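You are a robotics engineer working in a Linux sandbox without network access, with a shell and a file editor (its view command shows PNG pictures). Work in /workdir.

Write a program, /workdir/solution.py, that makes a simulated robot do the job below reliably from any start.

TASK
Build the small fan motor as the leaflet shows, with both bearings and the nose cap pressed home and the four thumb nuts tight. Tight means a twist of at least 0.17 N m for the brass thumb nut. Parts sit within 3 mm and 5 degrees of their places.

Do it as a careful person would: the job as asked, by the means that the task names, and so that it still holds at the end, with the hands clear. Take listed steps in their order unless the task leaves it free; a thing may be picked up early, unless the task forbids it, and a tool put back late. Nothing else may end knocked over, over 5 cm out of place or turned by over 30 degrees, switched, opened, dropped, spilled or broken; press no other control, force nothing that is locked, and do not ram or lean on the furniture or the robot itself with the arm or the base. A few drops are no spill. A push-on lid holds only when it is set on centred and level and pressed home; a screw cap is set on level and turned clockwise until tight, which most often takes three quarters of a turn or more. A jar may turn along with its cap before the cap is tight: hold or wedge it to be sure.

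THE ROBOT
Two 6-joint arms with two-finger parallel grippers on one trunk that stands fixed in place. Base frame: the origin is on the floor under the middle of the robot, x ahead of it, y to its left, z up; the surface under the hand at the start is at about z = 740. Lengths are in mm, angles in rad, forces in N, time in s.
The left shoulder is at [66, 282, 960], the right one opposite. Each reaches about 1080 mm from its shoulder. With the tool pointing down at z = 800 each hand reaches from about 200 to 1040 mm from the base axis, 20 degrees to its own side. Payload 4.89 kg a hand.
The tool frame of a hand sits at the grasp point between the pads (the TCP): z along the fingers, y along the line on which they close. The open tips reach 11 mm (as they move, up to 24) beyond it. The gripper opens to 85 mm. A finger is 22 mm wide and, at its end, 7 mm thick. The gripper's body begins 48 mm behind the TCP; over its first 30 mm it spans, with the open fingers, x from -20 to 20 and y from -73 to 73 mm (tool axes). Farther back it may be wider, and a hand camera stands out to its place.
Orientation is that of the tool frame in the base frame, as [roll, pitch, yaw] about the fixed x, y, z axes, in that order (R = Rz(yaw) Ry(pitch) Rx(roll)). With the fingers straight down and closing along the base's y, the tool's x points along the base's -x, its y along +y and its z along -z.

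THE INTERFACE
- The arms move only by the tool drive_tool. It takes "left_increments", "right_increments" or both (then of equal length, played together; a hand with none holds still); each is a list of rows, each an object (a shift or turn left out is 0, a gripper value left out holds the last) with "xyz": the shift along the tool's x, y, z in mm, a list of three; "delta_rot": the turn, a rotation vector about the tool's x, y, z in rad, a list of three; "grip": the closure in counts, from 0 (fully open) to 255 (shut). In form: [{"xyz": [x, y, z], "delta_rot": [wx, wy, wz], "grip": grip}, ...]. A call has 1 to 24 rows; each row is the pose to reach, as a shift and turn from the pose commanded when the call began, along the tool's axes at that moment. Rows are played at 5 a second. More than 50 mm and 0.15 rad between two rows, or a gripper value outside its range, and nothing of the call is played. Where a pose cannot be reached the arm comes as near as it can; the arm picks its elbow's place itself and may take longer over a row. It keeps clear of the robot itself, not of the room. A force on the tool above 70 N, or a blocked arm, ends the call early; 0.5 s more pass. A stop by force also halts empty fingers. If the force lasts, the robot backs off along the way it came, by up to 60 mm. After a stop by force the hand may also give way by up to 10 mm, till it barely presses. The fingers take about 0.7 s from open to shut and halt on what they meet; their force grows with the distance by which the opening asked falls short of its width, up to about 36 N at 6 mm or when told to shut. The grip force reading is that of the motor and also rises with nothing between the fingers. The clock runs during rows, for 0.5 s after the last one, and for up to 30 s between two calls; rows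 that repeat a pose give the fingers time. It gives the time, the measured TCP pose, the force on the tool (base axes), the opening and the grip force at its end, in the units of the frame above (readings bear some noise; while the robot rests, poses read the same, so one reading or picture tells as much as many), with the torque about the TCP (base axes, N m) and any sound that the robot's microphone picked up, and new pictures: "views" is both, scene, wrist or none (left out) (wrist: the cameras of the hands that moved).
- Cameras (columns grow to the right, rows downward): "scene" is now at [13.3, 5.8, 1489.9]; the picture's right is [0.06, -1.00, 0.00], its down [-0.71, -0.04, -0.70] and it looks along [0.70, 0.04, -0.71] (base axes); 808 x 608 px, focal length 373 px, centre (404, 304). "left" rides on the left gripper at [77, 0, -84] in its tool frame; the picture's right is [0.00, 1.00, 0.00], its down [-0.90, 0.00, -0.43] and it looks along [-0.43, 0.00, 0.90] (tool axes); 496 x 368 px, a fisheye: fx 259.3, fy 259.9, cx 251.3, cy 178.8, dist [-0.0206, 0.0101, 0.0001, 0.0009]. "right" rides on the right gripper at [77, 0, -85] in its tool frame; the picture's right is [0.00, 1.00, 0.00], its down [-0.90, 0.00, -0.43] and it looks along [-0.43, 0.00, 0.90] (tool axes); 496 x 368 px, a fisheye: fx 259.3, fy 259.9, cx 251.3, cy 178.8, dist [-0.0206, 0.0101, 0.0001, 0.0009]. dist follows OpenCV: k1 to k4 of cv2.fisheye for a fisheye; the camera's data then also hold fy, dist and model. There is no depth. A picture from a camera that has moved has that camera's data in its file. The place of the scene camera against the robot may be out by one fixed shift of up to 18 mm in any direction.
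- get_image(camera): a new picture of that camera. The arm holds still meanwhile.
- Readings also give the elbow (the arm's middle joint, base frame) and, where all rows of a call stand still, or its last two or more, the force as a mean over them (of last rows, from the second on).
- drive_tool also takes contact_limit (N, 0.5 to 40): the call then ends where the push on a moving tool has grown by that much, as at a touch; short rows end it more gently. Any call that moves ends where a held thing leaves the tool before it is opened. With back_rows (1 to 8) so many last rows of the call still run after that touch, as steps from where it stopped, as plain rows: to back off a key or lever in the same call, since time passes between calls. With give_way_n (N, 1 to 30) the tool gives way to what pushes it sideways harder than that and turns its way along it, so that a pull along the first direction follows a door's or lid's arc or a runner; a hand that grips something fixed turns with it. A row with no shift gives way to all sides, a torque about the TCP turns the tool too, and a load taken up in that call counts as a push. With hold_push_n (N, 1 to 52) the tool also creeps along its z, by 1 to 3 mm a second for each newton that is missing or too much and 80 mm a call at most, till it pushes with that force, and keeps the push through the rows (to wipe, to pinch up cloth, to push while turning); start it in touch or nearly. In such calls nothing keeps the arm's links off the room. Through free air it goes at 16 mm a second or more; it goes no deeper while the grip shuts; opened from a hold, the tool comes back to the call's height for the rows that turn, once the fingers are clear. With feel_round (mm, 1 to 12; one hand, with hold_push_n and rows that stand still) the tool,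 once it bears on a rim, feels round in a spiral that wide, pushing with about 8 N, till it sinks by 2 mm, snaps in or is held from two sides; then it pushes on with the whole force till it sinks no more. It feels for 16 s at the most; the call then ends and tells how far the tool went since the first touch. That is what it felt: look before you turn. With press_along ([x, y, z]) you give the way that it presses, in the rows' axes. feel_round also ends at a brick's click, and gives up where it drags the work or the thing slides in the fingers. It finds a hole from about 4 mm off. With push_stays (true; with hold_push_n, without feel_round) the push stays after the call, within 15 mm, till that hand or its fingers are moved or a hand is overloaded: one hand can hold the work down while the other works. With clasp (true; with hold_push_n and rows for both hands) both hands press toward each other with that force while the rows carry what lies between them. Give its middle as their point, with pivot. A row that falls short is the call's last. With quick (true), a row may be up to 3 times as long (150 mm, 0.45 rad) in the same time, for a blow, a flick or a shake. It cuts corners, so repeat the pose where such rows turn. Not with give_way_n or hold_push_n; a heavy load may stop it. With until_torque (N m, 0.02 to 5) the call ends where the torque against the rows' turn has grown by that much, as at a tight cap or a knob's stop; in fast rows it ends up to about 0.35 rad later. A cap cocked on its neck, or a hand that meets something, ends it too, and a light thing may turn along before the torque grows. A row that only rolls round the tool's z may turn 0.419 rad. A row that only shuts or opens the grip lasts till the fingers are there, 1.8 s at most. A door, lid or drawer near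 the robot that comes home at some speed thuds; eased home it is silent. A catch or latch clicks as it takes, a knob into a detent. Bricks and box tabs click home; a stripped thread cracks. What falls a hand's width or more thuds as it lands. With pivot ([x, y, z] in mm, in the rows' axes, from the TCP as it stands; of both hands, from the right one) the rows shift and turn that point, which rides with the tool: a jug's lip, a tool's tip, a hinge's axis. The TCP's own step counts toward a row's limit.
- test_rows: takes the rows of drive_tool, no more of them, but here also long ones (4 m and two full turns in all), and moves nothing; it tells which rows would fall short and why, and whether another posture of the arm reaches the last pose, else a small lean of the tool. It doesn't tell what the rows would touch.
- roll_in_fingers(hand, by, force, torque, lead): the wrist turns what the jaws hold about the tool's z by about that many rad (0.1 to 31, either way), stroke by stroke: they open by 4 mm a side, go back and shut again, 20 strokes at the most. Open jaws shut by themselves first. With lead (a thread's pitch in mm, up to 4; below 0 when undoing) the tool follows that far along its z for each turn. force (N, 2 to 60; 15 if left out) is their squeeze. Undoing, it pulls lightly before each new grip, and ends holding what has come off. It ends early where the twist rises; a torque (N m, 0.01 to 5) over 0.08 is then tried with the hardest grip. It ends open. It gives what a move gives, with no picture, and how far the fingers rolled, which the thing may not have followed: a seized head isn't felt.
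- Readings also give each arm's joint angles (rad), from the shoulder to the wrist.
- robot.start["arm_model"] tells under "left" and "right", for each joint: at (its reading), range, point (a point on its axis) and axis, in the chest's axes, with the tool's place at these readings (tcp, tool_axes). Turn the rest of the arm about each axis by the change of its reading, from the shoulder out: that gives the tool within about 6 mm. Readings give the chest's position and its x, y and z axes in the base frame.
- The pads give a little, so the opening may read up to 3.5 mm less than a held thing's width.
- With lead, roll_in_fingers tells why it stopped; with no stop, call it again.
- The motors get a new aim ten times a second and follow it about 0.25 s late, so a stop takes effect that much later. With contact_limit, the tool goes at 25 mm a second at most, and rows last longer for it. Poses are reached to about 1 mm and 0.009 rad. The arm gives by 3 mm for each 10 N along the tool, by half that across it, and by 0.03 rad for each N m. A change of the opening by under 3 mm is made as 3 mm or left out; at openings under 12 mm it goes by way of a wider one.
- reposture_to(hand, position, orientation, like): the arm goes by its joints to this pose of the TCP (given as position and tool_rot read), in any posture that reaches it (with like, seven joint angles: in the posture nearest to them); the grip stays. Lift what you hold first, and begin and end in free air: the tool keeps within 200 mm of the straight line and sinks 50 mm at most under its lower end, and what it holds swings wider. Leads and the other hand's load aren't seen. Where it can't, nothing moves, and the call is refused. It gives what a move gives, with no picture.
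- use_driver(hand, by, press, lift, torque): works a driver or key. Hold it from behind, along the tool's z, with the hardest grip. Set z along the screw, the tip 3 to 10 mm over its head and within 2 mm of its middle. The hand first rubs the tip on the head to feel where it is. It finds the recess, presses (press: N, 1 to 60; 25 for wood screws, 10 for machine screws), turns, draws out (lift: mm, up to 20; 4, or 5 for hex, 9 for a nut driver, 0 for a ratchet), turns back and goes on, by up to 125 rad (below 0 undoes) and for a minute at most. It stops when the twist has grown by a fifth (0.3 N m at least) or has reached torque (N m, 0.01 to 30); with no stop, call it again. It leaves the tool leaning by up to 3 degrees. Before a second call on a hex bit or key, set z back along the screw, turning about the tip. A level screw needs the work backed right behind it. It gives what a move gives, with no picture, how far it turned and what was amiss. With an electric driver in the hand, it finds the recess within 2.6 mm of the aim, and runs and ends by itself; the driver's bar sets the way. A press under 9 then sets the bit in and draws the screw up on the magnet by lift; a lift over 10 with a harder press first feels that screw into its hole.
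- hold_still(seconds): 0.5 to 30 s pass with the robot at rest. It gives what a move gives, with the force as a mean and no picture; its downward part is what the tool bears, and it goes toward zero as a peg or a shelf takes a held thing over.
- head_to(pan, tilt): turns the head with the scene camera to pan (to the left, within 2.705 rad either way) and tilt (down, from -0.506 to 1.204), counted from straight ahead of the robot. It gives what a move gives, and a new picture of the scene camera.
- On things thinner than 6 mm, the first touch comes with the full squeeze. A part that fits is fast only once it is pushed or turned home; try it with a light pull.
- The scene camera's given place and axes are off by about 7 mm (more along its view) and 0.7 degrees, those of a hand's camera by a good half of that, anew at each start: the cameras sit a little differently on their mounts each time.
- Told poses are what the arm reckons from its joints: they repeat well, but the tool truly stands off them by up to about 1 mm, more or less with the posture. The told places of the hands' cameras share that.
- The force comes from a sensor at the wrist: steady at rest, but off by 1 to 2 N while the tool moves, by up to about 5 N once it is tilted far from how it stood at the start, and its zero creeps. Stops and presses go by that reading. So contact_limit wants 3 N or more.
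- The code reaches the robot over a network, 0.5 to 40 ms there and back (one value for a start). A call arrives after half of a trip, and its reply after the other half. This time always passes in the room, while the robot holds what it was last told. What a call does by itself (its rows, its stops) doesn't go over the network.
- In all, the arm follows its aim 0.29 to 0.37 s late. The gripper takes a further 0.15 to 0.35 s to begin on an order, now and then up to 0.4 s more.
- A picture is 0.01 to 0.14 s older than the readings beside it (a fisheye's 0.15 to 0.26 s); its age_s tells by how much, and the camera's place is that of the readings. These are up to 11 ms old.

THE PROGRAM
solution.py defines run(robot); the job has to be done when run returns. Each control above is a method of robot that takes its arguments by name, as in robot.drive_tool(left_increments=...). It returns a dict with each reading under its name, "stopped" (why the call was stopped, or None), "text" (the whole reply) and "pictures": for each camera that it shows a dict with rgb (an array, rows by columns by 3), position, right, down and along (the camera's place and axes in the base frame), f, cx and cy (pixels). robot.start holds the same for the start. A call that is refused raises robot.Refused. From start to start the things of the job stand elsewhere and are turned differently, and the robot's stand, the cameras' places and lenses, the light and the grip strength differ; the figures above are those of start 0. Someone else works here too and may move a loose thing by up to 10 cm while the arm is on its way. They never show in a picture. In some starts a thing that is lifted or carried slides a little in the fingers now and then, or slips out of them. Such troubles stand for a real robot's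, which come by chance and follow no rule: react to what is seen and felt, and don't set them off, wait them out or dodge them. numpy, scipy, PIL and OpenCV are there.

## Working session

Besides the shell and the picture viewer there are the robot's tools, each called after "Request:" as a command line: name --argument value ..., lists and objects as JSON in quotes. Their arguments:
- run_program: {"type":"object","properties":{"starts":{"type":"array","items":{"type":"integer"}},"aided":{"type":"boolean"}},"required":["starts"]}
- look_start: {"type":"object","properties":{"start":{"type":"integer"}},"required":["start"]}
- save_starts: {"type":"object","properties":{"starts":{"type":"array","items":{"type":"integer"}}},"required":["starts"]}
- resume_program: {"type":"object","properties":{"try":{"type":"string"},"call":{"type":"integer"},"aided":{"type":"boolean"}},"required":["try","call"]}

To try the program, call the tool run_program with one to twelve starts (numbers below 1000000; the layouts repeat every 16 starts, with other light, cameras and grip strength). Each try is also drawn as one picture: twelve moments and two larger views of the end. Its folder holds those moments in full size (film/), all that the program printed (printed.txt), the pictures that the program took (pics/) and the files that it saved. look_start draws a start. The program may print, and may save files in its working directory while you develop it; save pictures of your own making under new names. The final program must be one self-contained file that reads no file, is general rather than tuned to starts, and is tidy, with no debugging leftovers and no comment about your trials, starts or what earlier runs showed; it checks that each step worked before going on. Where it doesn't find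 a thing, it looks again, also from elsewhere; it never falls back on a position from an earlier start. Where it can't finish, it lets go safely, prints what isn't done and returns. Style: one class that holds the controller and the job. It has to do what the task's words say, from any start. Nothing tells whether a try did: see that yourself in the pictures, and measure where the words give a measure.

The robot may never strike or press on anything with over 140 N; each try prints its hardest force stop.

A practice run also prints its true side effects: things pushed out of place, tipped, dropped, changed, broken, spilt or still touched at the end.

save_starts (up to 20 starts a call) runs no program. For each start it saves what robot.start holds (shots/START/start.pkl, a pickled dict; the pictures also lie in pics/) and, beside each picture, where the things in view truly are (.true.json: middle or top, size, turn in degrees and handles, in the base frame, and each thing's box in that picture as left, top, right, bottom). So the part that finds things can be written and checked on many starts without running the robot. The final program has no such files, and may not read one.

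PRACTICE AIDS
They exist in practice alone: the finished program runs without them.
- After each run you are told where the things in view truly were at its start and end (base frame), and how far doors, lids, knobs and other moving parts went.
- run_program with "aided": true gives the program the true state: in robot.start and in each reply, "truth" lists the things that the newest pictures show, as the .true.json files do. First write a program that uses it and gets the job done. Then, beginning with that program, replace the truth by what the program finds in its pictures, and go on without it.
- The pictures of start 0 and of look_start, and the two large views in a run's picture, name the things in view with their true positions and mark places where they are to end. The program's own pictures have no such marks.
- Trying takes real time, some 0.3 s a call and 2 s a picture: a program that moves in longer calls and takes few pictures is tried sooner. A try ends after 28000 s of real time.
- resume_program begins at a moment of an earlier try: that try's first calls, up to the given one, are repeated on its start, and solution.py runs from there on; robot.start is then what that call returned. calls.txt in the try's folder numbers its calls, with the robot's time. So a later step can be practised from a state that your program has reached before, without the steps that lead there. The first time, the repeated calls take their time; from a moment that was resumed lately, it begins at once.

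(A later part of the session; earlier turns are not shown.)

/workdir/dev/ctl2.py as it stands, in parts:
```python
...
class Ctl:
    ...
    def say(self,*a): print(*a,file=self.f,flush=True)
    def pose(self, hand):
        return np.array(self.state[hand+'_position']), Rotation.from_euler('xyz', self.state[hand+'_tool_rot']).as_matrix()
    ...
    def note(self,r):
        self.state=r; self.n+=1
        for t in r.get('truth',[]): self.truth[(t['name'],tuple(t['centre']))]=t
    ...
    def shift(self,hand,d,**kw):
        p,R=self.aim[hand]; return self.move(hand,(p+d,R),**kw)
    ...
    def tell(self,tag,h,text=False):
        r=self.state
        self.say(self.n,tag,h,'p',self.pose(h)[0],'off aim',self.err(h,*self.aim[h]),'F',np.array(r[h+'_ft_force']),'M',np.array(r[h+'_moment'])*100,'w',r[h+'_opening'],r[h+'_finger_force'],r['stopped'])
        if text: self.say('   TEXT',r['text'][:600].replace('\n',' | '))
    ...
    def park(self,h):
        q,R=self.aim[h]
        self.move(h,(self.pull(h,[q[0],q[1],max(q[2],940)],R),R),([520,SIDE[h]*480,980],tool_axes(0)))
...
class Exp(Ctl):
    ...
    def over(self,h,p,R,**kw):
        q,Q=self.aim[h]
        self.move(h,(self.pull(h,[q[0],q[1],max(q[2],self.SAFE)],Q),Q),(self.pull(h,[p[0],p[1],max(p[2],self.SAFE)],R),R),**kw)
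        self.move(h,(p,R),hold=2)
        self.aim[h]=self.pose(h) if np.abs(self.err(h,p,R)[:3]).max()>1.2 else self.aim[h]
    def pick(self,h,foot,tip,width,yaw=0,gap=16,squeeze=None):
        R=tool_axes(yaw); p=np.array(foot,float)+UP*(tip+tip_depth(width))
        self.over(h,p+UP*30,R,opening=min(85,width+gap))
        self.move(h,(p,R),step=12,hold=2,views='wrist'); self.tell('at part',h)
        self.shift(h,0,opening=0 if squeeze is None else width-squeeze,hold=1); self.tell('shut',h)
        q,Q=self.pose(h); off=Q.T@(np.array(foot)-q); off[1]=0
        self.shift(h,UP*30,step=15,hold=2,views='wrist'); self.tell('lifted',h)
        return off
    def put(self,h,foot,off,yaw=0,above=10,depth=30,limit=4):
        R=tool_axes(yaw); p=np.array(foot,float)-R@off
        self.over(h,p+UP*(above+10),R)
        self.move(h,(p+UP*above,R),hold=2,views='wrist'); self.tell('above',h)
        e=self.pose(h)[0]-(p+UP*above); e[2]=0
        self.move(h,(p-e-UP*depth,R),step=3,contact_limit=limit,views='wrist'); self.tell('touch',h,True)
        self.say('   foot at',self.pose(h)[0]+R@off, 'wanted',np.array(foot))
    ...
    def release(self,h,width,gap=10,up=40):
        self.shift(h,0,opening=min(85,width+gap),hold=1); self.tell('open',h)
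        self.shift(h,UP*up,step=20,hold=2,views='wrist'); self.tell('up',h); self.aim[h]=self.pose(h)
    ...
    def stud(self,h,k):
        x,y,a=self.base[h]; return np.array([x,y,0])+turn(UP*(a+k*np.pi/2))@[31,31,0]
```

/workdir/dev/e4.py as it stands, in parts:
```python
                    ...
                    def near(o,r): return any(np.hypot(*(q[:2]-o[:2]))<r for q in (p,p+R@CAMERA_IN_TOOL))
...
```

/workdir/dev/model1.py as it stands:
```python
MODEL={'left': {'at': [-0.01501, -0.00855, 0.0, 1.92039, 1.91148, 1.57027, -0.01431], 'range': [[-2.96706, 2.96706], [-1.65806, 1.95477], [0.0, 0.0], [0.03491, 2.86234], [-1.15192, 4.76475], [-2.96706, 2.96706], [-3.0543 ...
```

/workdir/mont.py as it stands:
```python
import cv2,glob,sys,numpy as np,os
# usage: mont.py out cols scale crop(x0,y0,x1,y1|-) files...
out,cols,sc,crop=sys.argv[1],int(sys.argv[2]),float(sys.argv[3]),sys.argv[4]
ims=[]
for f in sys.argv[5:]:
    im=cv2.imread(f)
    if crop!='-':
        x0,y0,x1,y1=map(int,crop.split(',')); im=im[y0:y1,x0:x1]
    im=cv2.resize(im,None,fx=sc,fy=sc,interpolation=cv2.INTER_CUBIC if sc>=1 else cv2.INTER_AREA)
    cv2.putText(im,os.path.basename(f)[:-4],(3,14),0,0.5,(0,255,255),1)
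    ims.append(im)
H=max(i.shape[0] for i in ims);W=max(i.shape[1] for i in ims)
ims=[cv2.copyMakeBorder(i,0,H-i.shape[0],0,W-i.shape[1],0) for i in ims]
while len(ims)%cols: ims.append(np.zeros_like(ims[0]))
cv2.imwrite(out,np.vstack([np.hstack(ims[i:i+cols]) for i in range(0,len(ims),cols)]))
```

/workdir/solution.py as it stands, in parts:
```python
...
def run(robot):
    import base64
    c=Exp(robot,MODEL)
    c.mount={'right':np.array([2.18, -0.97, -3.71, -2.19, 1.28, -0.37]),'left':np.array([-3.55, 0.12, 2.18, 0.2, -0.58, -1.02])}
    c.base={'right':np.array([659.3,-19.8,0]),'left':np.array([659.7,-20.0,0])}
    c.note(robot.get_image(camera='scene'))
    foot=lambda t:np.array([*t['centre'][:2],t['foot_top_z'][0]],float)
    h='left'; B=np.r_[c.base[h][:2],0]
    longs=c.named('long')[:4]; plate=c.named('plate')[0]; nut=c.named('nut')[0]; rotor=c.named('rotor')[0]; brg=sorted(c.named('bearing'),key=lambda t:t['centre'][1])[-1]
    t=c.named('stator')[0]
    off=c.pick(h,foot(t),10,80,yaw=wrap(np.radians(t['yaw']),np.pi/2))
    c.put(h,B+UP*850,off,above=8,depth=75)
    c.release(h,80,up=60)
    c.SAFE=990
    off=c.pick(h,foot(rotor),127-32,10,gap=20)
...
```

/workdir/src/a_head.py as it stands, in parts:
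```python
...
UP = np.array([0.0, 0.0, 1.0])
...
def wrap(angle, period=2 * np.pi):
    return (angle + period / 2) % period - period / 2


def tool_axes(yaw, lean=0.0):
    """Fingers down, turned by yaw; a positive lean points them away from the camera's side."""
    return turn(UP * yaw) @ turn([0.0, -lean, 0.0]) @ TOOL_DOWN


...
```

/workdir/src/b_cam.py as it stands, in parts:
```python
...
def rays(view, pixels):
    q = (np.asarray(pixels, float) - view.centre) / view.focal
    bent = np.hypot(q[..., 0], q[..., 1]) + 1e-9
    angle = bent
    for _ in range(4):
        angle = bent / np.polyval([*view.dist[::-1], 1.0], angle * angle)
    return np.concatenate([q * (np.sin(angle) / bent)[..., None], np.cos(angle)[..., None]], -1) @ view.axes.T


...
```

```bash
cd /workdir && grep -v TEXT runs/007_start1/log.txt | cut -c1-175 | grep -v -e ' open ' -e ' up ' -e 'at part' | head -70; ls runs/007_start1/pics | grep png | tr '\n' ' '
```

```text
5 shut left p [540.7 156.9 779. ] off aim [ 0.7  0.9  4.1 -2.9 -2.1  3.3] F [-3.6  3.9  9.8] M [-16. -27.  -7.] w 53.1 15.8 None
6 lifted left p [540.3 155.7 805.5] off aim [0. 0. 0. 0. 0. 0.] F [-0.7  0.2 -0.5] M [-4. -9. -1.] w 37.5 0.2 stopped in row 4 (left hand): the held thing left the tool; the c
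9 above left p [660.5 -19.9 884.9] off aim [-0.3  0.1 -0.1  0.6  0.   1.6] F [-0.7  0.1 -0.4] M [ -1. -10.   1.] w 0.0 26.2 None
11 touch left p [660.6 -20.2 802.5] off aim [-0.5 -0.1  0.5  0.6  0.   1.6] F [-0.1  0.1 -0.2] M [-1. -2.  0.] w 0.0 26.7 None
   foot at [659.5 -20.2 775.5] wanted [659.7 -20.  850. ]
17 shut left p [702.9 145.6 870.6] off aim [-0.1  0.6 -0.4 -1.6 -4.   1.6] F [-0.6 -0.4  0.3] M [ 5. -9.  0.] w 9.7 32.5 None
18 lifted left p [702.9 145.9 900.9] off aim [-0.1  0.9 -0.1 -1.6 -4.   1.6] F [-0.5 -0.4 -2.9] M [ 4. -8. -1.] w 9.7 32.9 None
21 above left p [659.7 -19.7 947.9] off aim [-0.4  0.3 -0.7 -1.6 -4.   1.6] F [-0.2  0.1 -2.2] M [-2. -4.  0.] w 9.7 32.7 None
22 touch left p [660.5 -20.1 888.7] off aim [0. 0. 0. 0. 0. 0.] F [-0.5 -0.1 -2.3] M [-1. -8.  1.] w 9.7 33.0 stopped in row 23 (left hand): the force on the tool changed by a
   foot at [660.1 -20.1 770.1] wanted [659.7 -20.  825. ]
23 push left p [660.4 -20.3 888.6] off aim [0. 0. 0. 0. 0. 0.] F [-0.7  0.5  4.8] M [  8. -10.   1.] w 9.7 32.5 None
[661.1 -20.4 770. ]
30 shut right p [ 624.7 -291.5  788.2] off aim [-0.3  0.5  0.2  1.6 -4.   3.6] F [ 0.1 -0.2 -0.2] M [ 0.  1. -2.] w 12.0 32.6 None
31 lifted right p [ 624.4 -291.6  817.7] off aim [-0.6  0.4 -0.3  1.6 -4.   3.6] F [ 0.1 -0.1 -0.4] M [ 2.  4. -1.] w 12.0 32.8 None
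34 above right p [690.3  11.5 895.7] off aim [0.2 0.3 0.5 1.6 0.  3.6] F [ 0.1  0.  -0.5] M [ 0.  2. -1.] w 12.0 33.2 None
35 touch right p [690.2  11.  841. ] off aim [ 0.2  0.1  0.8  1.6 -3.   3.6] F [3.3 0.5 1. ] M [ -4. -12.   0.] w 12.0 33.2 None
   foot at [690.4  11.  804.8] wanted [690.3  11.2 854. ]
41 shut right p [765.3 -43.9 788.1] off aim [-0.7  0.1  0.1  1.6  2.  -4.6] F [-0.3 -0.5  0.1] M [ 5. -3. -1.] w 12.9 33.0 None
42 lifted right p [765.2 -43.7 817.7] off aim [-0.8  0.3 -0.3  1.6  2.  -4.6] F [ 0.6 -0.3 -1. ] M [ 5. 10. -2.] w 12.9 32.7 None
45 above right p [627.1  11.3 895.3] off aim [-0.4  0.1  0.2  1.6  2.  -4.6] F [-0.2  0.3 -0.1] M [-5. -1. -1.] w 12.9 33.1 None
46 touch right p [627.9  11.2 840.3] off aim [-0.1  0.1  0.2  1.6  2.  -4.6] F [ 0.4  0.2 -0.4] M [-5.  1.  0.] w 12.9 32.8 None
   foot at [628.7  11.2 804.2] wanted [628.3  11.2 854. ]
52 shut right p [ 589.9 -422.1  776.1] off aim [-0.1 -0.1  0.1 -0.6  0.  -5.6] F [-0.2  0.1 -0.1] M [-1. -2. -1.] w 12.9 32.6 None
53 lifted right p [ 589.9 -422.   806.3] off aim [-0.1  0.   0.3 -0.6  2.  -5.6] F [-0.2 -0.1 -1.1] M [ 1. -1. -3.] w 12.9 32.6 None
56 above right p [628.4 -49.8 894.5] off aim [ 0.2  1.  -0.6 -1.6  0.  -5.6] F [ 0.  -0.2 -0.6] M [3. 2. 0.] w 12.9 32.9 None
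57 touch right p [628.8 -51.2 840. ] off aim [0. 0. 0. 0. 0. 0.] F [-0.4  0.5  0.3] M [-5. -9. -1.] w 12.9 32.4 stopped in row 19 (right hand): the force on the tool changed b
   foot at [628.9 -51.2 803.9] wanted [628.3 -50.8 854. ]
63 shut right p [ 645.7 -397.5  788.4] off aim [-0.3  0.5  0.4  5.6 -0.  -3.6] F [-0.4  0.1 -0.4] M [-1. -4. -1.] w 12.0 33.3 None
64 lifted right p [ 645.7 -397.5  818.5] off aim [-0.3  0.5  0.5  5.6 -0.  -3.6] F [-1.   0.  -1.2] M [  0. -13.  -2.] w 12.0 33.1 None
67 above right p [690.5 -50.8 896.4] off aim [ 0.5  0.   1.   3.6 -0.  -3.6] F [-0.2  0.3 -0.3] M [-4.  0.  0.] w 12.0 32.6 None
68 touch right p [690.3 -50.7 840.9] off aim [ 0.8  0.1  0.5  3.6 -2.  -3.6] F [ 0.4 -0.5  0. ] M [ 3. -1. -1.] w 12.0 32.2 None
   foot at [690.6 -50.7 804.5] wanted [690.3 -50.8 854. ]
74 shut right p [ 522.7 -238.6  766.8] off aim [ 0.7 -0.6  0.9 -1.8  1.8  3.4] F [-1.3  0.   1.4] M [  7. -10.   1.] w 80.0 32.5 None
75 lifted right p [ 522.  -238.9  796.5] off aim [ 0.  -0.9  0.6 -0.8  1.9  1.4] F [-0.2  0.2 -1.8] M [-3. -2. -2.] w 80.0 32.8 None
78 above right p [659.8 -20.3 919.7] off aim [-0.1 -0.5 -0.1 -3.6  2.   1.6] F [ 0.7  0.  -0.8] M [-2. 10. -1.] w 80.0 32.6 None
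80 touch right p [660.2 -19.6 847.4] off aim [0. 0. 0. 0. 0. 0.] F [ 0.2 -0.1  1.1] M [ 0.  6. -2.] w 80.0 32.1 stopped in row 13 (right hand): the force on the tool changed b
   foot at [659.6 -19.6 832.6] wanted [659.3 -19.8 900. ]
87 shut left p [649.6 438.7 765.6] off aim [ 1.6  0.7 -0.6 -0.6 -0.   1.6] F [-1.  -0.1  0.5] M [ -2. -15.   1.] w 29.9 32.4 None
88 lifted left p [649.2 438.6 795.4] off aim [ 1.2  0.6 -0.8 -0.6  2.   1.6] F [-0.4  0.2 -0.8] M [-5. -6. -1.] w 29.9 32.5 None
91 above left p [661.5 -19.5 927.4] off aim [ 0.2  0.5 -0.2 -0.6  2.   1.6] F [-0.9 -0.1  0. ] M [  0. -13.   0.] w 29.9 32.9 None
92 touch left p [661.7 -20.1 867.3] off aim [ 0.6  0.4 -0.3 -0.6  2.   1.6] F [-0.7  0.5 -0.1] M [ -9. -10.   0.] w 29.9 32.6 None
   foot at [660.1 -20.1 841.7] wanted [659.7 -20.  897. ]
95 narrow left p [660.7 -20.3 877.5] off aim [ 0.  0.  0.  0.  0. -0.] F [-0.8  0.5  0.2] M [ -8. -13.  -2.] w 14.0 0.1 None
96 fist touch left p [661.5 -20.4 872.6] off aim [0. 0. 0. 0. 0. 0.] F [-0.9  0.4  1.1] M [-5. -9.  0.] w 14.0 0.1 stopped in row 4 (left hand): the force on the tool changed 
97 push 10 left p [661.8 -20.8 872.6] off aim [0. 0. 0. 0. 0. 0.] F [-2.3  1.3 10.4] M [ 0. -2.  1.] w 14.0 0.2 None
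98 push 20 left p [661.6 -20.8 872.6] off aim [0. 0. 0. 0. 0. 0.] F [-2.2  1.6 19.6] M [4. 4. 0.] w 14.0 0.0 None
99 push 30 left p [661.8 -20.7 872.6] off aim [0. 0. 0. 0. 0. 0.] F [-3.7  1.2 29.4] M [3. 9. 0.] w 14.0 0.4 None
100 push 40 left p [662.1 -21.1 872.4] off aim [0. 0. 0. 0. 0. 0.] F [-5.6  2.2 41.2] M [13. 27.  0.] w 14.7 2.2 None
short spacer [629.0, 11.0, 775.0] [764.0, 786.0] 0
long spacer [629.0, 12.0, 800.0] [786.0, 814.0] 0
short spacer [629.0, -51.0, 775.0] [764.0, 786.0] 0
long spacer [629.0, -51.0, 800.0] [786.0, 814.0] 0
short spacer [692.0, -51.0, 775.0] [764.0, 786.0] 0
wound stator [546.0, 127.0, 770.0] [752.0, 789.0] 0
cage rotor [661.0, -20.0, 833.0] [770.0, 897.0] 0
motor front plate [660.0, -20.0, 823.0] [814.0, 832.0] 0
shaft collar [672.0, 306.0, 759.0] [752.0, 766.0] 0
blue fan [721.0, -189.0, 763.0] [752.0, 774.0] 0
sealed bearing [660.0, -20.0, 844.0] [840.0, 849.0] 0
brass thumb nut [721.0, -292.0, 764.0] [752.0, 776.0] 0
brass thumb nut [698.0, -451.0, 752.0] [740.0, 764.0] 180
brass thumb nut [766.0, -92.0, 764.0] [752.0, 776.0] 0
brass thumb nut [521.0, -382.0, 764.0] [752.0, 776.0] 0
nose cap [670.0, -330.0, 763.0] [752.0, 775.0] 0
105_scene.png 106_scene.png 109_left.png 112_left.png 115_left.png 118_left.png 120_left.png 124_left.png 126_left.png 129_left.png 130_left.png 132_left.png 134_left.png 139_right.png 141_right.png 144_right.png 145_right.png 148_right.png 151_right.png 153_right.png 157_right.png 158_right.png 160_right.png 163_right.png 166_right.png 169_right.png 170_right.png 173_right.png 176_right.png 178_right.png 182_right.png 183_right.png 185_right.png 188_right.png 190_right.png 194_right.png 196_right.png 198_right.png 203_left.png 205_left.png 208_left.png 209_left.png 212_left.png 219_left.png 221_scene.png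 222_right.png 223_right.png 224_right.png 225_right.png 226_right.png 
```

```bash
cd /workdir && head -3 runs/007_start1/log.txt | cut -c1-300; P=runs/007_start1/pics; python3 mont.py m0.png 3 1.1 - $P/109_left.png $P/112_left.png $P/129_left.png $P/190_right.png $P/198_right.png $P/219_left.png
```

```text
4 at part left p [545.3 150.9 793.5] off aim [  5.3  -5.1  18.6 -40.  -54.9  -3.4] F [-0.7 -9.1 39. ] M [-104. -129.  -21.] w 86.0 0.0 None
5 shut left p [540.7 156.9 779. ] off aim [ 0.7  0.9  4.1 -2.9 -2.1  3.3] F [-3.6  3.9  9.8] M [-16. -27.  -7.] w 53.1 15.8 None
6 lifted left p [540.3 155.7 805.5] off aim [0. 0. 0. 0. 0. 0.] F [-0.7  0.2 -0.5] M [-4. -9. -1.] w 37.5 0.2 stopped in row 4 (left hand): the held thing left the tool; the commanded pose is now the measured one
```

View /workdir/m0.png

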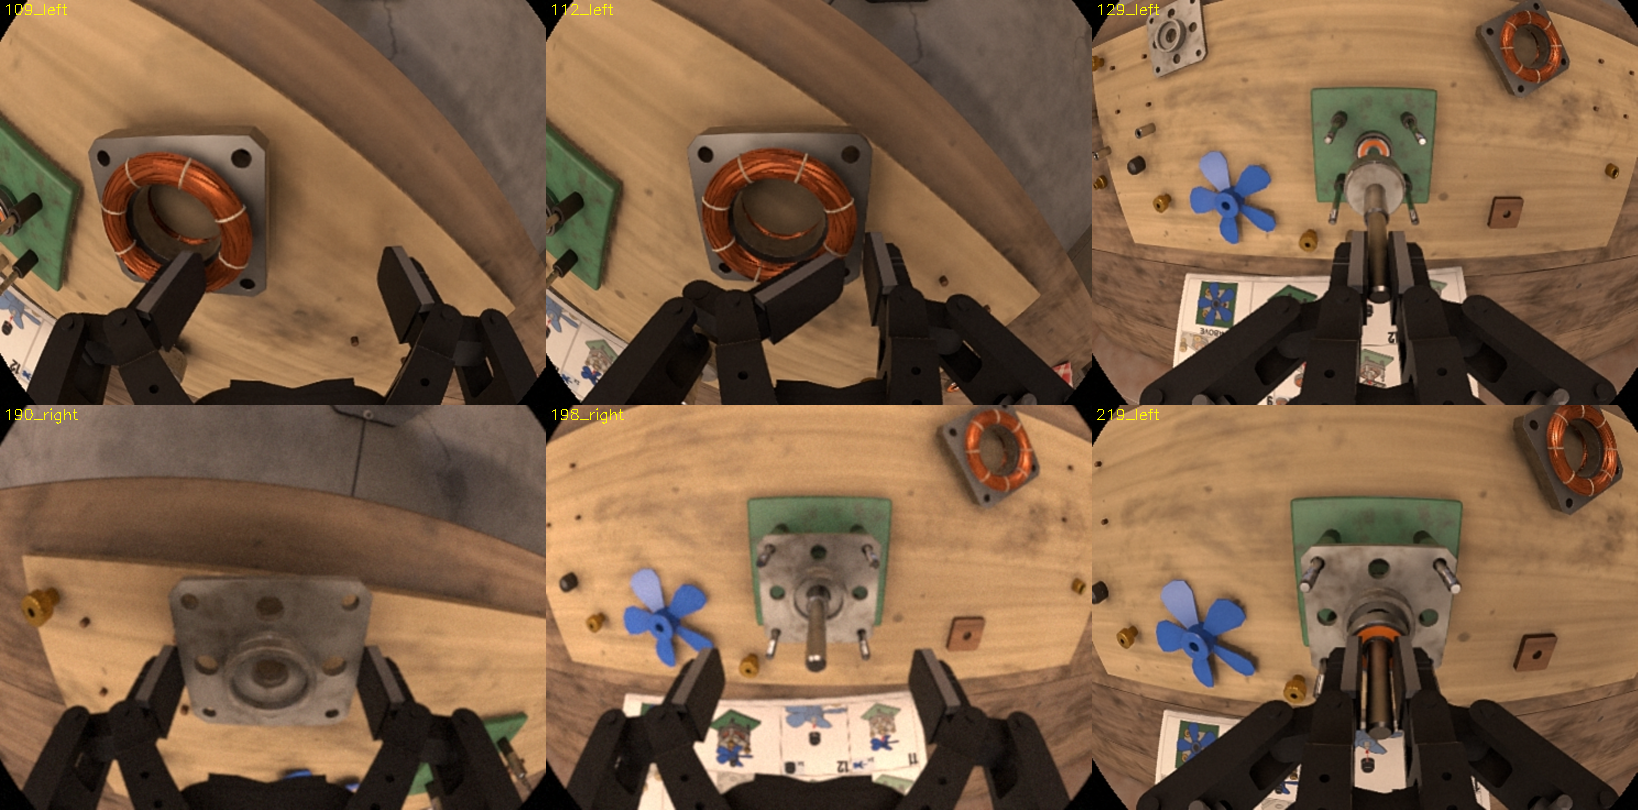

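```bash
cd /workdir && python3 - <<'E'
s=open('dev/ctl2.py').read()
s+='''
    def take(self,h,name,near,tip,width,square=False,**kw):
        t=dict(centre=list(near),foot_top_z=[near[2]],yaw=0)
        for _ in range(3):
            yaw=wrap(np.radians(t['yaw']),np.pi/2) if square else 0
            foot=np.array([*t['centre'][:2],t['foot_top_z'][0]],float)
            self.over(h,foot+UP*(max(tip,30)+70),tool_axes(yaw),opening=85 if square else width+20)
            self.note(self.robot.get_image(camera=h))
            c=[u for u in self.state['truth'] if name in u['name'] and u['foot_top_z'][0]<760]
            if not c: break
            t=min(c,key=lambda u:np.hypot(*(u['centre'][:2]-foot[:2])))
            d=np.hypot(*(t['centre'][:2]-foot[:2]))
            if d>110: t=dict(centre=list(near),foot_top_z=[near[2]],yaw=0); break
            if d<2: break
            self.say('moved',name,d)
        yaw=wrap(np.radians(t['yaw']),np.pi/2) if square else 0
        foot=np.array([*t['centre'][:2],t['foot_top_z'][0]],float)
        S=self.SAFE; self.SAFE=0
        off=self.pick(h,foot,tip,width,yaw,**kw); self.SAFE=S
        return off
'''
open('dev/ctl2.py','w').write(s)
E
cat > dev/e6.py <<'E'
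def run(robot):
    c=Exp(robot,MODEL)
    c.mount={'right':np.array([2.18, -0.97, -3.71, -2.19, 1.28, -0.37]),'left':np.array([-3.55, 0.12, 2.18, 0.2, -0.58, -1.02])}
    c.base={'right':np.array([659.3,-19.8,0]),'left':np.array([659.7,-20.0,0])}
    h='left'; B=np.r_[c.base[h][:2],0]
    off=c.take(h,'stator',[540,156,752],10,80,True)
    c.put(h,B+UP*850,off,above=8,depth=75)
    c.release(h,80,up=60)
    c.SAFE=990
    off=c.take(h,'rotor',[703,145,752],127-32,10,gap=20)
    c.SAFE=1000
    c.put(h,B+UP*825,off,above=5,depth=65)
    c.release(h,10,gap=20,up=50)
    c.SAFE=950
    c.park(h)
    h='right'; B=np.r_[c.base[h][:2],0]
    for k,t in enumerate(([625,-292,752],[766,-44,752],[590,-422,740],[646,-398,752])):
        off=c.take(h,'long',t,12,13)
        c.put(h,c.stud(h,k)+UP*854,off,above=5,depth=40)
        c.release(h,13,up=60)
    off=c.take(h,'plate',[522,-238,752],1,80,True)
    c.put(h,B+UP*900,off,above=5,depth=70)
    c.release(h,80,up=60)
    c.park(h)
    h='left'; B=np.r_[c.base[h][:2],0]
    off=c.take(h,'bearing',[648,438,740],3,30)
    c.put(h,B+UP*897,off,above=5,depth=55)
    c.release(h,30,up=10)
    c.shift(h,0,opening=14,hold=3); c.tell('narrow',h)
    c.shift(h,-UP*25,step=3,contact_limit=4); c.tell('fist touch',h)
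    for f in (10,20,30,40):
        c.shift(h,0,hold=7,hold_push_n=f); c.tell('push %d'%f,h)
    c.shift(h,UP*10,hold=2,views='wrist'); c.aim[h]=c.pose(h)
    c.park(h)
    c.note(robot.get_image(camera='scene'))
    for t in c.state['truth']: c.say(t['name'],t['centre'],t['foot_top_z'],t['tilt'])
    c.say('calls',c.n)
    h='right'
    off=c.take(h,'nut',[721,-292,752],14,21)
    c.put(h,c.stud(h,2)+UP*854,off,above=5,depth=20)
    c.say('calls',c.n)
    for i in range(4):
        c.note(robot.roll_in_fingers(hand=h,by=25,force=15,torque=0.2,lead=1.0)); c.aim[h]=c.pose(h); c.tell('roll',h)
        c.say(c.state['text'][-500:].replace('\n',' | '), [k for k in c.state])
        c.note(robot.get_image(camera=h))
        for t in c.state['truth']:
            if 'nut' in t['name']: c.say(t['name'],t['centre'],t['foot_top_z'],t['tilt'],t['yaw'])
        if i>0 and abs(c.pose(h)[0][2]-z)<0.5: break
        z=c.pose(h)[0][2]
    c.park(h)
E
cat src/a_head.py src/b_cam.py dev/model1.py dev/ctl2.py dev/e6.py > solution.py
```

```text
(no output)
```

Request:
resume_program --try "006_start1" --call 79 --aided true

```text
start 1: the program crashed; ended at 481 s after 139 calls; force stops 0; side effects: none; picture: runs/008_start1/film.png
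truly, at the start (base frame, mm): short spacer middle [556.0, 247.0, 763.0], turned -90.0 degrees; long spacer middle [625.0, -292.0, 766.0], turned 116.0 degrees; short spacer middle [732.0, 342.0, 763.0], turned 47.0 degrees; long spacer middle [766.0, -44.0, 766.0], turned 142.0 degrees; short spacer middle [535.0, 315.0, 763.0], turned -90.0 degrees; long spacer middle [590.0, -422.0, 754.0], turned 96.0 degrees; short spacer middle [755.0, 312.0, 763.0], turned 34.0 degrees; long spacer middle [646.0, -398.0, 766.0], turned 70.0 degrees; wound stator middle [540.0, 156.0, 770.0], turned -144.0 degrees; cage rotor middle [703.0, 145.0, 815.0], turned 149.0 degrees; motor front plate middle [522.0, -238.0, 761.0], turned 7.0 degrees; shaft collar middle [672.0, 306.0, 759.0], turned 57.0 degrees; blue fan middle [720.0, -188.0, 763.0], turned -90.0 degrees; sealed bearing middle [779.0, 217.0, 756.0], turned -106.0 degrees; sealed bearing middle [648.0, 438.0, 744.0], turned -58.0 degrees; brass thumb nut middle [721.0, -292.0, 764.0], turned -19.0 degrees
truly, at the end (base frame, mm): short spacer middle [630.0, 11.0, 775.0], turned 52.0 degrees; long spacer middle [630.0, 11.0, 800.0], turned -149.0 degrees; short spacer middle [629.0, -51.0, 775.0], turned -90.0 degrees; long spacer middle [629.0, -51.0, 800.0], turned 106.0 degrees; short spacer middle [691.0, -51.0, 775.0], turned 4.0 degrees; wound stator middle [581.0, 22.0, 778.0], turned 146.0 degrees; cage rotor middle [660.0, -21.0, 833.0], turned 149.0 degrees; motor front plate middle [660.0, -20.0, 823.0], turned 0.0 degrees; shaft collar middle [672.0, 306.0, 759.0], turned 57.0 degrees; blue fan middle [720.0, -189.0, 763.0], turned -90.0 degrees; sealed bearing middle [660.0, -21.0, 844.0],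 turned -59.0 degrees; brass thumb nut middle [629.0, -51.0, 851.0], turned 33.0 degrees; brass thumb nut middle [698.0, -451.0, 752.0], turned -45.0 degrees; brass thumb nut middle [766.0, -92.0, 764.0], turned 55.0 degrees; brass thumb nut middle [521.0, -382.0, 764.0], turned 34.0 degrees; nose cap middle [670.0, -330.0, 763.0], turned 121.0 degrees
Traceback (most recent call last):
  File "solution.py", line 381, in run
    z=c.pose(h)[0][2]
      ~~~~~~^^^
  File "solution.py", line 201, in pose
    return np.array(self.state[hand+'_position']), Rotation.from_euler('xyz', self.state[hand+'_tool_rot']).as_matrix()
                    ~~~~~~~~~~^^^^^^^^^^^^^^^^^^
KeyError: 'right_position'
```

```bash
cd /workdir && grep -v TEXT runs/008_start1/log.txt | cut -c1-175 | head -14;  tail -12 runs/008_start1/log.txt | cut -c1-1100; P=runs/008_start1/pics; python3 mont.py m0.png 4 0.9 - $(ls $P/*left.png | grep -v 000_ | head -8)
```

```text
6 at part left p [544.2 150.6 793.2] off aim [  4.2  -5.4  18.3 -43.  -54.3 -11.4] F [ -1.8 -11.1  39.1] M [-104. -129.  -36.] w 86.0 0.4 None
7 shut left p [541.5 154.6 779. ] off aim [ 1.5 -1.4  4.1  4.2 -3.1  1.3] F [ 2.3 -3.2  8.9] M [17. -5.  0.] w 53.6 19.6 None
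8 lifted left p [539.7 157.2 805.2] off aim [0. 0. 0. 0. 0. 0.] F [-2.8  1.9  2.8] M [ 13. -11.   2.] w 14.5 25.0 stopped in row 4 (left hand): the held thing left the tool; t
11 above left p [659.9 -19.9 885.1] off aim [-0.3  0.1  0.1  4.6  2.  -1.6] F [-0.7  0.2 -0.3] M [ -3. -11.   1.] w 0.0 23.4 None
13 touch left p [660.9 -20.  802.2] off aim [ 0.4  0.1  0.2  4.6  2.  -1.6] F [-0.4 -0.4 -0.1] M [ 7. -7.  0.] w 0.0 23.7 None
   foot at [660.4 -20.  775.2] wanted [659.7 -20.  850. ]
14 open left p [660.9 -20.  802.2] off aim [ 0.4  0.1  0.2  4.6  2.  -1.6] F [-0.2 -0.3 -0.3] M [ 5. -3.  1.] w 85.1 0.0 None
15 up left p [661. -20. 862.] off aim [ 0.5  0.1 -0.   4.6  2.  -1.6] F [-0.6  0.  -0.5] M [ -2. -10.  -1.] w 85.1 0.1 None
21 at part left p [702.5 145.1 870.4] off aim [-0.5  0.1 -0.6 -3.6 -5.  -1.6] F [-0.7 -0.1  0. ] M [  2. -11.   0.] w 30.4 0.0 None
22 shut left p [702.5 145.1 870.5] off aim [-0.5  0.1 -0.5 -3.6 -5.  -1.6] F [-0.4 -0.1  0.2] M [ 1. -8.  0.] w 9.7 33.0 None
23 lifted left p [702.3 145.2 900.3] off aim [-0.7  0.2 -0.7 -3.6 -5.  -1.6] F [-0.5 -0.2 -2.7] M [ 2. -9. -2.] w 9.7 32.9 None
26 above left p [660.  -19.5 948.8] off aim [ 0.2  0.5  0.3 -3.6 -5.  -1.6] F [-0.7  0.  -2.2] M [ 0. -8.  0.] w 9.7 32.5 None
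27 touch left p [659.8 -20.2 888.5] off aim [0. 0. 0. 0. 0. 0.] F [-0.6  0.1 -2.7] M [ -2. -10.   0.] w 9.7 32.1 stopped in row 23 (left hand): the force on the tool changed b
   foot at [659.7 -20.2 770. ] wanted [659.7 -20.  825. ]
133 lifted right p [ 719.9 -292.3  819.6] off aim [-1.1 -0.3 -0.1 -3.6 -0.   0.4] F [-0.4  0.1 -1.5] M [-2. -2. -3.] w 20.5 32.4 None
136 above right p [625.9 -50.5 895.1] off aim [-1.2  0.3 -1.1 -3.6 -0.   0.4] F [ 0.1  0.4 -0.7] M [-6.  4. -2.] w 20.5 32.8 None
137 touch right p [627.5 -50.8 879.1] off aim [0. 0. 0. 0. 0. 0.] F [0.2 0.6 0.1] M [-6. -9. -1.] w 20.5 33.0 stopped in row 8 (right hand): the force on the tool changed by as much as was asked; the commanded pose now lies on the row's line, as far along as the tool got
   TEXT time_s: 418.9 | left_position: [521.1, 480.5, 970.1] | left_tool_rot: [3.14, -0.005, 3.136] | left_ft_force: [-0.8, 0.2, 0.0] | left_moment: [-0.03, -0.13, -0.01] | left_opening: 13.6 | left_finger_force: 0.2 | left_joint angles: [-0.421, -0.014, 0.0, 2.039, 2.023, 1.574, -0.426] | left_elbow: [58.0, 411.2, 1384.9] | right_position: [627.5, -50.8, 879.1] | right_tool_rot: [-3.138, 0.0, 3.142] | right_ft_force: [0.2, 0.6, 0.1] | right_moment: [-0.06, -0.09, -0.01] | right_opening: 20.5 | right_finger_force: 33.0 | right_joint angles: [0.379, 0.56, 0.0, 1.541, 2.101, 1.574, 0.379] | right_elbow: [266.9, -329.9, 1320.2] | right j
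   foot at [628.7 -50.8 841.9] wanted [628.3 -50.8 854. ]
calls 137
138 roll right p [628.6 -51.4 877.7] off aim [0. 0. 0. 0. 0. 0.] F [-0.5  0.2 -1.2] M [-3. -5.  0.] w 31.5 0.0 None
.9] | right_position: [628.6, -51.4, 877.7] | right_tool_rot: [-3.128, 0.009, 0.869] | right_ft_force: [-0.5, 0.2, -1.2] | right_mean force: [-0.61, 0.08, -0.97] | right_moment: [-0.03, -0.05, 0.0] | right_opening: 31.5 | right_finger_force: 0.0 | right_joint angles: [0.374, 0.567, 0.0, 1.531, 2.084, 1.564, 2.646] | right_elbow: [269.9, -330.0, 1318.0] | chest position: [0.1, -0.0, 960.0] | chest axes: [[1.0, 0.0, 0.0], [0.0, 1.0, 0.0], [0.0, 0.0, 1.0]] | head pan, tilt: [0.021, 0.846] | fingers rolled: 17.977 | strokes: 7 ['stopped', 'text', 'time_s', 'left_position', 'left_tool_rot', 'left_ft_force', 'left_mean force', 'left_moment', 'left_opening', 'left_finger_force', 'left_joint angles', 'left_elbow', 'right_position', 'right_tool_rot', 'right_ft_force', 'right_mean force', 'right_moment', 'right_opening', 'right_finger_force', 'right_joint angles', 'right_elbow', 'chest position', 'chest axes', 'head pan, tilt', 'fingers rolled', 'strokes', 'truth', 'pictures']
brass thumb nut [629.0, -51.0, 851.0] [839.0, 863.0] 0 33.0
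brass thumb nut [698.0, -451.0, 752.0] [740.0, 764.0] 180 -45.0
brass thumb nut [766.0, -92.0, 764.0] [752.0, 776.0] 0 55.0
brass thumb nut [521.0, -382.0, 764.0] [752.0, 776.0] 0 34.0
```

View /workdir/m0.png

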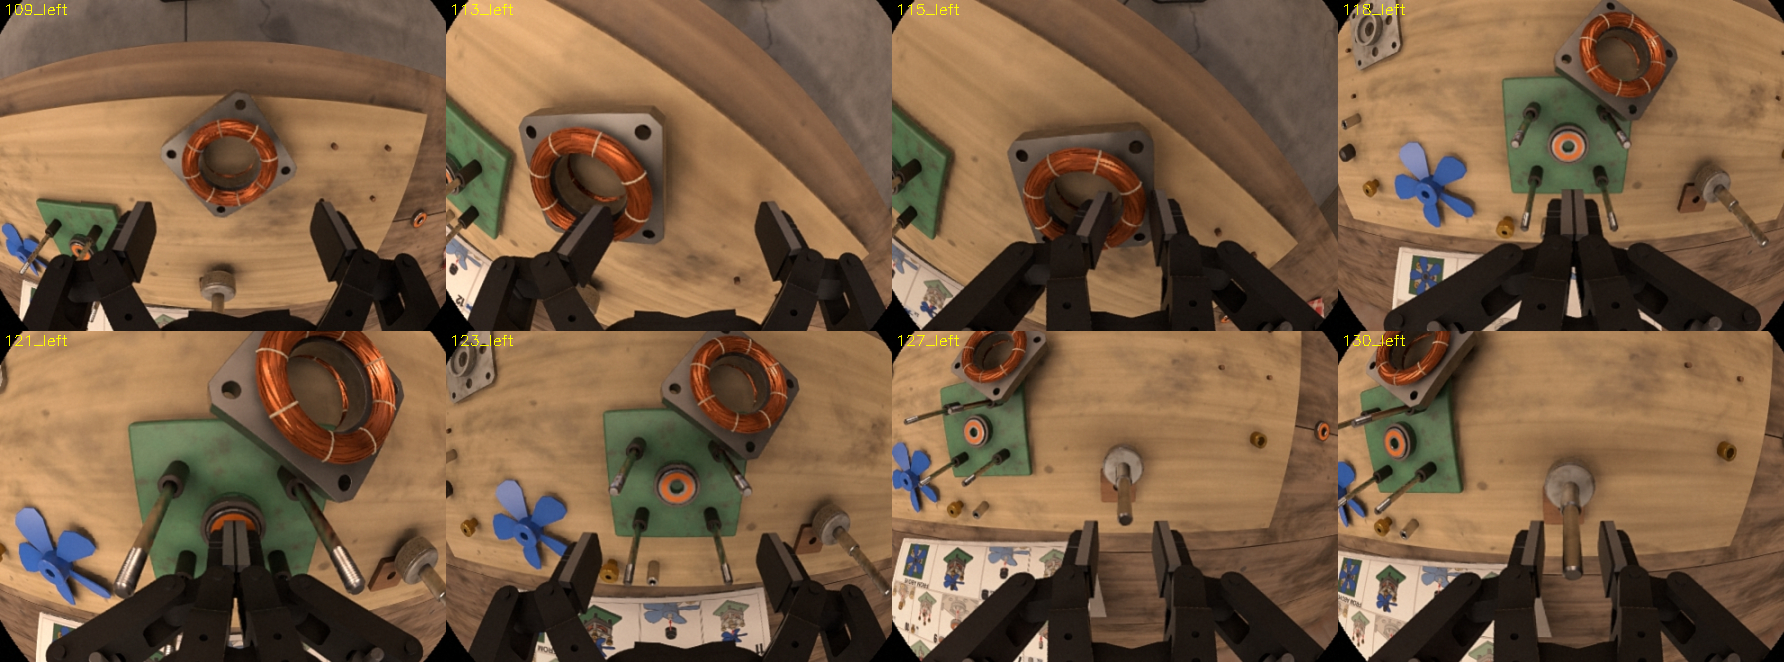

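```bash
cd /workdir
python3 - <<'E'
s=open('dev/ctl2.py').read()
s=s.replace("self.state=r; self.n+=1","self.state={**self.state,**r}; self.n+=1")
s=s.replace("self.over(h,foot+UP*(max(tip,30)+70),tool_axes(yaw),opening=85 if square else width+20)\n","self.over(h,foot+UP*(max(tip,20)+50),tool_axes(yaw),opening=85 if square else width+20); self.shift(h,0,hold=4)\n")
s=s.replace("            if d<2: break\n","            if d<2 and (_ or not square): break\n")
s=s.replace("for _ in range(3):\n            yaw","for _ in range(4):\n            yaw")
open('dev/ctl2.py','w').write(s)
s=open('dev/e6.py').read()
s=s[:s.index("    h='right'\n    off=c.take(h,'nut'")]
s+='''    h='right'; B=np.r_[c.base[h][:2],0]
    for k,t,tq in ((2,[721,-292,752],0.2),(3,[766,-92,752],0.25),(1,[521,-382,752],0.3)):
        off=c.take(h,'nut',t,14,21)
        c.put(h,c.stud(h,k)+UP*854,off,above=5,depth=20)
        c.say('calls',c.n)
        for i in range(2):
            c.note(robot.roll_in_fingers(hand=h,by=30 if i==0 else 3,force=15,torque=tq,lead=1.0)); c.aim[h]=c.pose(h); c.tell('roll',h)
            c.say([l for l in c.state['text'].split('\\n') if not l.startswith(('left','right','chest','head'))])
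            c.note(robot.get_image(camera=h))
            for t in c.state['truth']:
                if 'nut' in t['name'] and t['centre'][2]>800: c.say(t['name'],t['centre'],t['foot_top_z'],t['tilt'],t['yaw'])
        c.shift(h,UP*60,hold=1); c.aim[h]=c.pose(h)
    c.park(h); c.say('calls',c.n)
    h='left'; B=np.r_[c.base[h][:2],0]
    off=c.take(h,'collar',[672,306,752],5,17.5)
    c.put(h,B+UP*897,off,above=5,depth=55)
    c.release(h,17.5,up=60); c.park(h)
    h='right'; B=np.r_[c.base[h][:2],0]
    c.say('calls',c.n)
    off=c.take(h,'fan',[720,-189,752],15,32)
    c.put(h,B+UP*897,off,above=5,depth=55)
    c.release(h,32,up=60)
    off=c.take(h,'cap',[670,-330,752],5,20)
    c.put(h,B+UP*897,off,above=5,depth=25)
    c.release(h,20,up=30)
    c.shift(h,0,opening=0,hold=3); c.tell('narrow',h)
    c.shift(h,-UP*25,step=3,contact_limit=4); c.tell('fist touch',h)
    for f in (10,15,20,25,30,40):
        c.shift(h,0,hold=7,hold_push_n=f); c.tell('push %d'%f,h)
    c.shift(h,UP*30,hold=2,views='wrist'); c.aim[h]=c.pose(h)
    c.park(h)
    c.note(robot.get_image(camera='scene'))
    for t in c.state['truth']: c.say(t['name'],t['centre'],t['foot_top_z'],t['tilt'])
'''
open('dev/e6.py','w').write(s)
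E
cat src/a_head.py src/b_cam.py dev/model1.py dev/ctl2.py dev/e6.py > solution.py
```

```text
(no output)
```

Request:
resume_program --try "006_start1" --call 79 --aided true

```text
start 1: the program crashed; ended at 416 s after 141 calls; force stops 0; side effects: none; picture: runs/009_start1/film.png
truly, at the start (base frame, mm): short spacer middle [556.0, 247.0, 763.0], turned -90.0 degrees; long spacer middle [625.0, -292.0, 766.0], turned 116.0 degrees; short spacer middle [732.0, 342.0, 763.0], turned 47.0 degrees; long spacer middle [766.0, -44.0, 766.0], turned 142.0 degrees; short spacer middle [535.0, 315.0, 763.0], turned -90.0 degrees; long spacer middle [590.0, -422.0, 754.0], turned 96.0 degrees; short spacer middle [755.0, 312.0, 763.0], turned 34.0 degrees; long spacer middle [646.0, -398.0, 766.0], turned 70.0 degrees; wound stator middle [540.0, 156.0, 770.0], turned -144.0 degrees; cage rotor middle [703.0, 145.0, 815.0], turned 149.0 degrees; motor front plate middle [522.0, -238.0, 761.0], turned 7.0 degrees; shaft collar middle [672.0, 306.0, 759.0], turned 57.0 degrees; blue fan middle [720.0, -188.0, 763.0], turned -90.0 degrees; sealed bearing middle [779.0, 217.0, 756.0], turned -106.0 degrees; sealed bearing middle [648.0, 438.0, 744.0], turned -58.0 degrees; brass thumb nut middle [721.0, -292.0, 764.0], turned -19.0 degrees
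truly, at the end (base frame, mm): short spacer middle [629.0, 11.0, 775.0], turned 51.0 degrees; long spacer middle [629.0, 11.0, 816.0], turned 155.0 degrees; short spacer middle [629.0, -51.0, 775.0], turned -90.0 degrees; long spacer middle [629.0, -51.0, 816.0], turned 111.0 degrees; short spacer middle [692.0, -51.0, 775.0], turned 4.0 degrees; long spacer middle [691.0, -51.0, 816.0], turned 62.0 degrees; wound stator middle [661.0, -20.0, 794.0], turned -179.0 degrees; cage rotor middle [660.0, -20.0, 833.0], turned 149.0 degrees; motor front plate middle [660.0, -20.0, 839.0], turned 0.0 degrees; shaft collar middle [672.0, 306.0, 759.0], turned 57.0 degrees; blue fan middle [721.0, -189.0, 763.0], turned -90.0 degrees; sealed bearing middle [660.0, -20.0, 846.0], turned -57.0 degrees; brass thumb nut middle [721.0, -292.0, 764.0], turned -19.0 degrees; brass thumb nut middle [698.0, -451.0, 752.0], turned -45.0 degrees; brass thumb nut middle [766.0, -92.0, 764.0], turned 55.0 degrees; brass thumb nut middle [521.0, -382.0, 764.0], turned 34.0 degrees
Traceback (most recent call last):
  File "solution.py", line 368, in run
    for t in c.state['truth']: c.say(t['name'],t['centre'],t['foot_top_z'],t['tilt'])
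                                                           ~^^^^^^^^^^^^^^
KeyError: 'foot_top_z'
```

```bash
cd /workdir && grep -v TEXT runs/009_start1/log.txt | cut -c1-175 | grep -v -e ' open ' -e ' up ' -e 'at part' -e above -e lifted | head -50; tail -2 runs/009_start1/calls.txt;  P=runs/009_start1/pics; ls $P | grep png | tr '\n' ' '
```

```text
moved stator 57.77542730261716
12 shut left p [563.1 103.  775. ] off aim [ 0.1  0.   0.1 -1.4  2.7  5.7] F [1. 0. 0.] M [ 4. -4. -4.] w 80.0 32.7 None
18 touch left p [660.5 -20.  828. ] off aim [0. 0. 0. 0. 0. 0.] F [ 0.   0.  -7.2] M [ 1. -6.  0.] w 80.0 33.0 stopped in row 6 (left hand): the force on the tool changed by a
   foot at [660.5 -20.  805. ] wanted [659.7 -20.  850. ]
28 shut left p [702.4 145.3 870.2] off aim [-0.6  0.3 -0.8 -0.6  7.   1.6] F [-0.9  0.2  0. ] M [-4. -9.  0.] w 9.7 32.8 None
33 touch left p [658.6 -20.2 888.4] off aim [0. 0. 0. 0. 0. 0.] F [ 0.  -0.4 -2.8] M [ 4. -8.  1.] w 9.7 32.6 stopped in row 23 (left hand): the force on the tool changed by a
   foot at [660.  -20.2 770.2] wanted [659.7 -20.  825. ]
44 shut right p [ 624.4 -291.8  788.3] off aim [-0.6  0.2  0.3  1.6 -3.   3.6] F [-0.5 -0.2  0.2] M [ 3. -5.  0.] w 12.0 33.3 None
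49 touch right p [689.7  11.4 850.3] off aim [ 0.1  0.1 -0.   1.6 -3.   3.6] F [-0.4  0.4  0.3] M [-7. -7. -1.] w 12.0 32.5 None
   foot at [690.2  11.4 814. ] wanted [690.3  11.2 854. ]
59 shut right p [765.1 -43.8 788.8] off aim [-0.9  0.2  0.8  1.6  2.  -3.6] F [-0.4 -0.4  0.3] M [ 6. -5. -1.] w 12.9 33.5 None
64 touch right p [627.8  11.1 870.9] off aim [0. 0. 0. 0. 0. 0.] F [-0.5 -0.3 -1. ] M [ 4. -6. -2.] w 12.9 32.2 stopped in row 12 (right hand): the force on the tool changed b
   foot at [628.8  11.1 834.1] wanted [628.3  11.2 854. ]
74 shut right p [ 590.  -421.5  777.2] off aim [ 0.   0.5  1.2 -1.6  2.  -3.6] F [0.  0.6 0.4] M [-6.  2. -1.] w 12.9 33.2 None
79 touch right p [628.8 -51.  868.5] off aim [0. 0. 0. 0. 0. 0.] F [ 0.7  0.2 -0.7] M [ 1.  6. -2.] w 12.9 32.6 stopped in row 12 (right hand): the force on the tool changed b
   foot at [628.9 -51.  831.3] wanted [628.3 -50.8 854. ]
89 shut right p [ 645.1 -398.   788.2] off aim [-0.9  0.   0.2 -5.6  0.  -1.6] F [0.1 0.  0.8] M [ 0.  5. -1.] w 12.0 32.9 None
94 touch right p [689.5 -51.2 848.9] off aim [ 0.3  0.  -1.3 -1.6  2.  -3.6] F [ 0.  -0.5 -0.1] M [6. 2. 0.] w 12.0 33.1 None
   foot at [690.4 -51.2 812.7] wanted [690.3 -50.8 854. ]
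moved plate 0.0
108 shut right p [ 522.  -238.3  766.7] off aim [ 0.  -0.3  0.8 -0.2 -2.   2.4] F [ 0.1 -0.1 -0.2] M [ 3. -1. -2.] w 80.0 32.6 None
114 touch right p [660.  -19.7 847.4] off aim [0. 0. 0. 0. 0. 0.] F [-0.5  0.1  0.3] M [-4. -3.  0.] w 80.0 32.2 stopped in row 13 (right hand): the force on the tool changed 
   foot at [660.  -19.7 832.7] wanted [659.3 -19.8 900. ]
125 shut left p [648.2 438.1 766.5] off aim [ 0.2  0.1  0.3 -1.6  4.   0.4] F [-1.   0.4  0.6] M [-10. -15.  -1.] w 29.9 32.6 None
130 touch left p [660.1 -20.2 871.2] off aim [0. 0. 0. 0. 0. 0.] F [-0.9  0.6  0.6] M [ -9. -13.   1.] w 29.9 33.2 stopped in row 21 (left hand): the force on the tool changed
   foot at [660.  -20.2 844.7] wanted [659.7 -20.  897. ]
133 narrow left p [659.7 -20.4 881. ] off aim [ 0.  0.  0. -0. -0.  0.] F [-0.8  0.4  0. ] M [ -6. -13.  -3.] w 13.6 0.0 None
134 fist touch left p [659.7 -20.3 875.2] off aim [0. 0. 0. 0. 0. 0.] F [-1.1  0.3  1.1] M [ -4. -12.   1.] w 13.6 0.1 stopped in row 4 (left hand): the force on the tool chan
135 push 10 left p [659.9 -20.4 875.1] off aim [0. 0. 0. 0. 0. 0.] F [-2.   1.1  9.8] M [-2. -5.  0.] w 13.6 0.0 None
136 push 20 left p [660.1 -20.6 874.9] off aim [0. 0. 0. 0. 0. 0.] F [-4.4  2.7 20. ] M [ 1.  0. -2.] w 14.0 1.0 None
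137 push 30 left p [660.2 -20.7 873.8] off aim [0. 0. 0. 0. 0. 0.] F [-6.5  3.6 29.9] M [12. 11. -1.] w 14.5 1.7 None
138 push 40 left p [660.3 -20.7 873.8] off aim [0. 0. 0. 0. 0. 0.] F [-5.3  2.6 39.3] M [13. 19.  0.] w 14.5 1.4 None
long spacer [629.0, 11.0, 816.0] [802.0, 830.0] 0
short spacer [629.0, -51.0, 775.0] [764.0, 786.0] 0
long spacer [629.0, -51.0, 816.0] [802.0, 830.0] 0
wound stator [661.0, -20.0, 794.0] [775.0, 812.0] 0
cage rotor [660.0, -20.0, 833.0] [770.0, 897.0] 0
motor front plate [660.0, -20.0, 839.0] [830.0, 848.0] 0
shaft collar [672.0, 306.0, 759.0] [752.0, 766.0] 0
blue fan [721.0, -189.0, 763.0] [752.0, 774.0] 0
sealed bearing [660.0, -20.0, 846.0] [841.0, 850.0] 0
brass thumb nut [721.0, -292.0, 764.0] [752.0, 776.0] 0
brass thumb nut [698.0, -451.0, 752.0] [740.0, 764.0] 180
brass thumb nut [766.0, -92.0, 764.0] [752.0, 776.0] 0
brass thumb nut [521.0, -382.0, 764.0] [752.0, 776.0] 0
nose cap [670.0, -330.0, 763.0] [752.0, 775.0] 0
219 415.8 s drive_tool
220 415.8 s get_image
106_scene.png 110_left.png 115_left.png 118_left.png 120_left.png 124_left.png 126_left.png 129_left.png 133_left.png 136_left.png 139_left.png 142_left.png 143_left.png 146_left.png 151_right.png 155_right.png 157_right.png 160_right.png 161_right.png 164_right.png 168_right.png 171_right.png 173_right.png 177_right.png 178_right.png 180_right.png 185_right.png 188_right.png 190_right.png 193_right.png 195_right.png 197_right.png 201_right.png 204_right.png 207_right.png 210_right.png 211_right.png 213_right.png 218_right.png 222_right.png 225_right.png 227_right.png 230_right.png 233_right.png 235_right.png 241_left.png 244_left.png 246_left.png 249_left.png 250_left.png 253_left.png 260_left.png 262_scene.png 
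```

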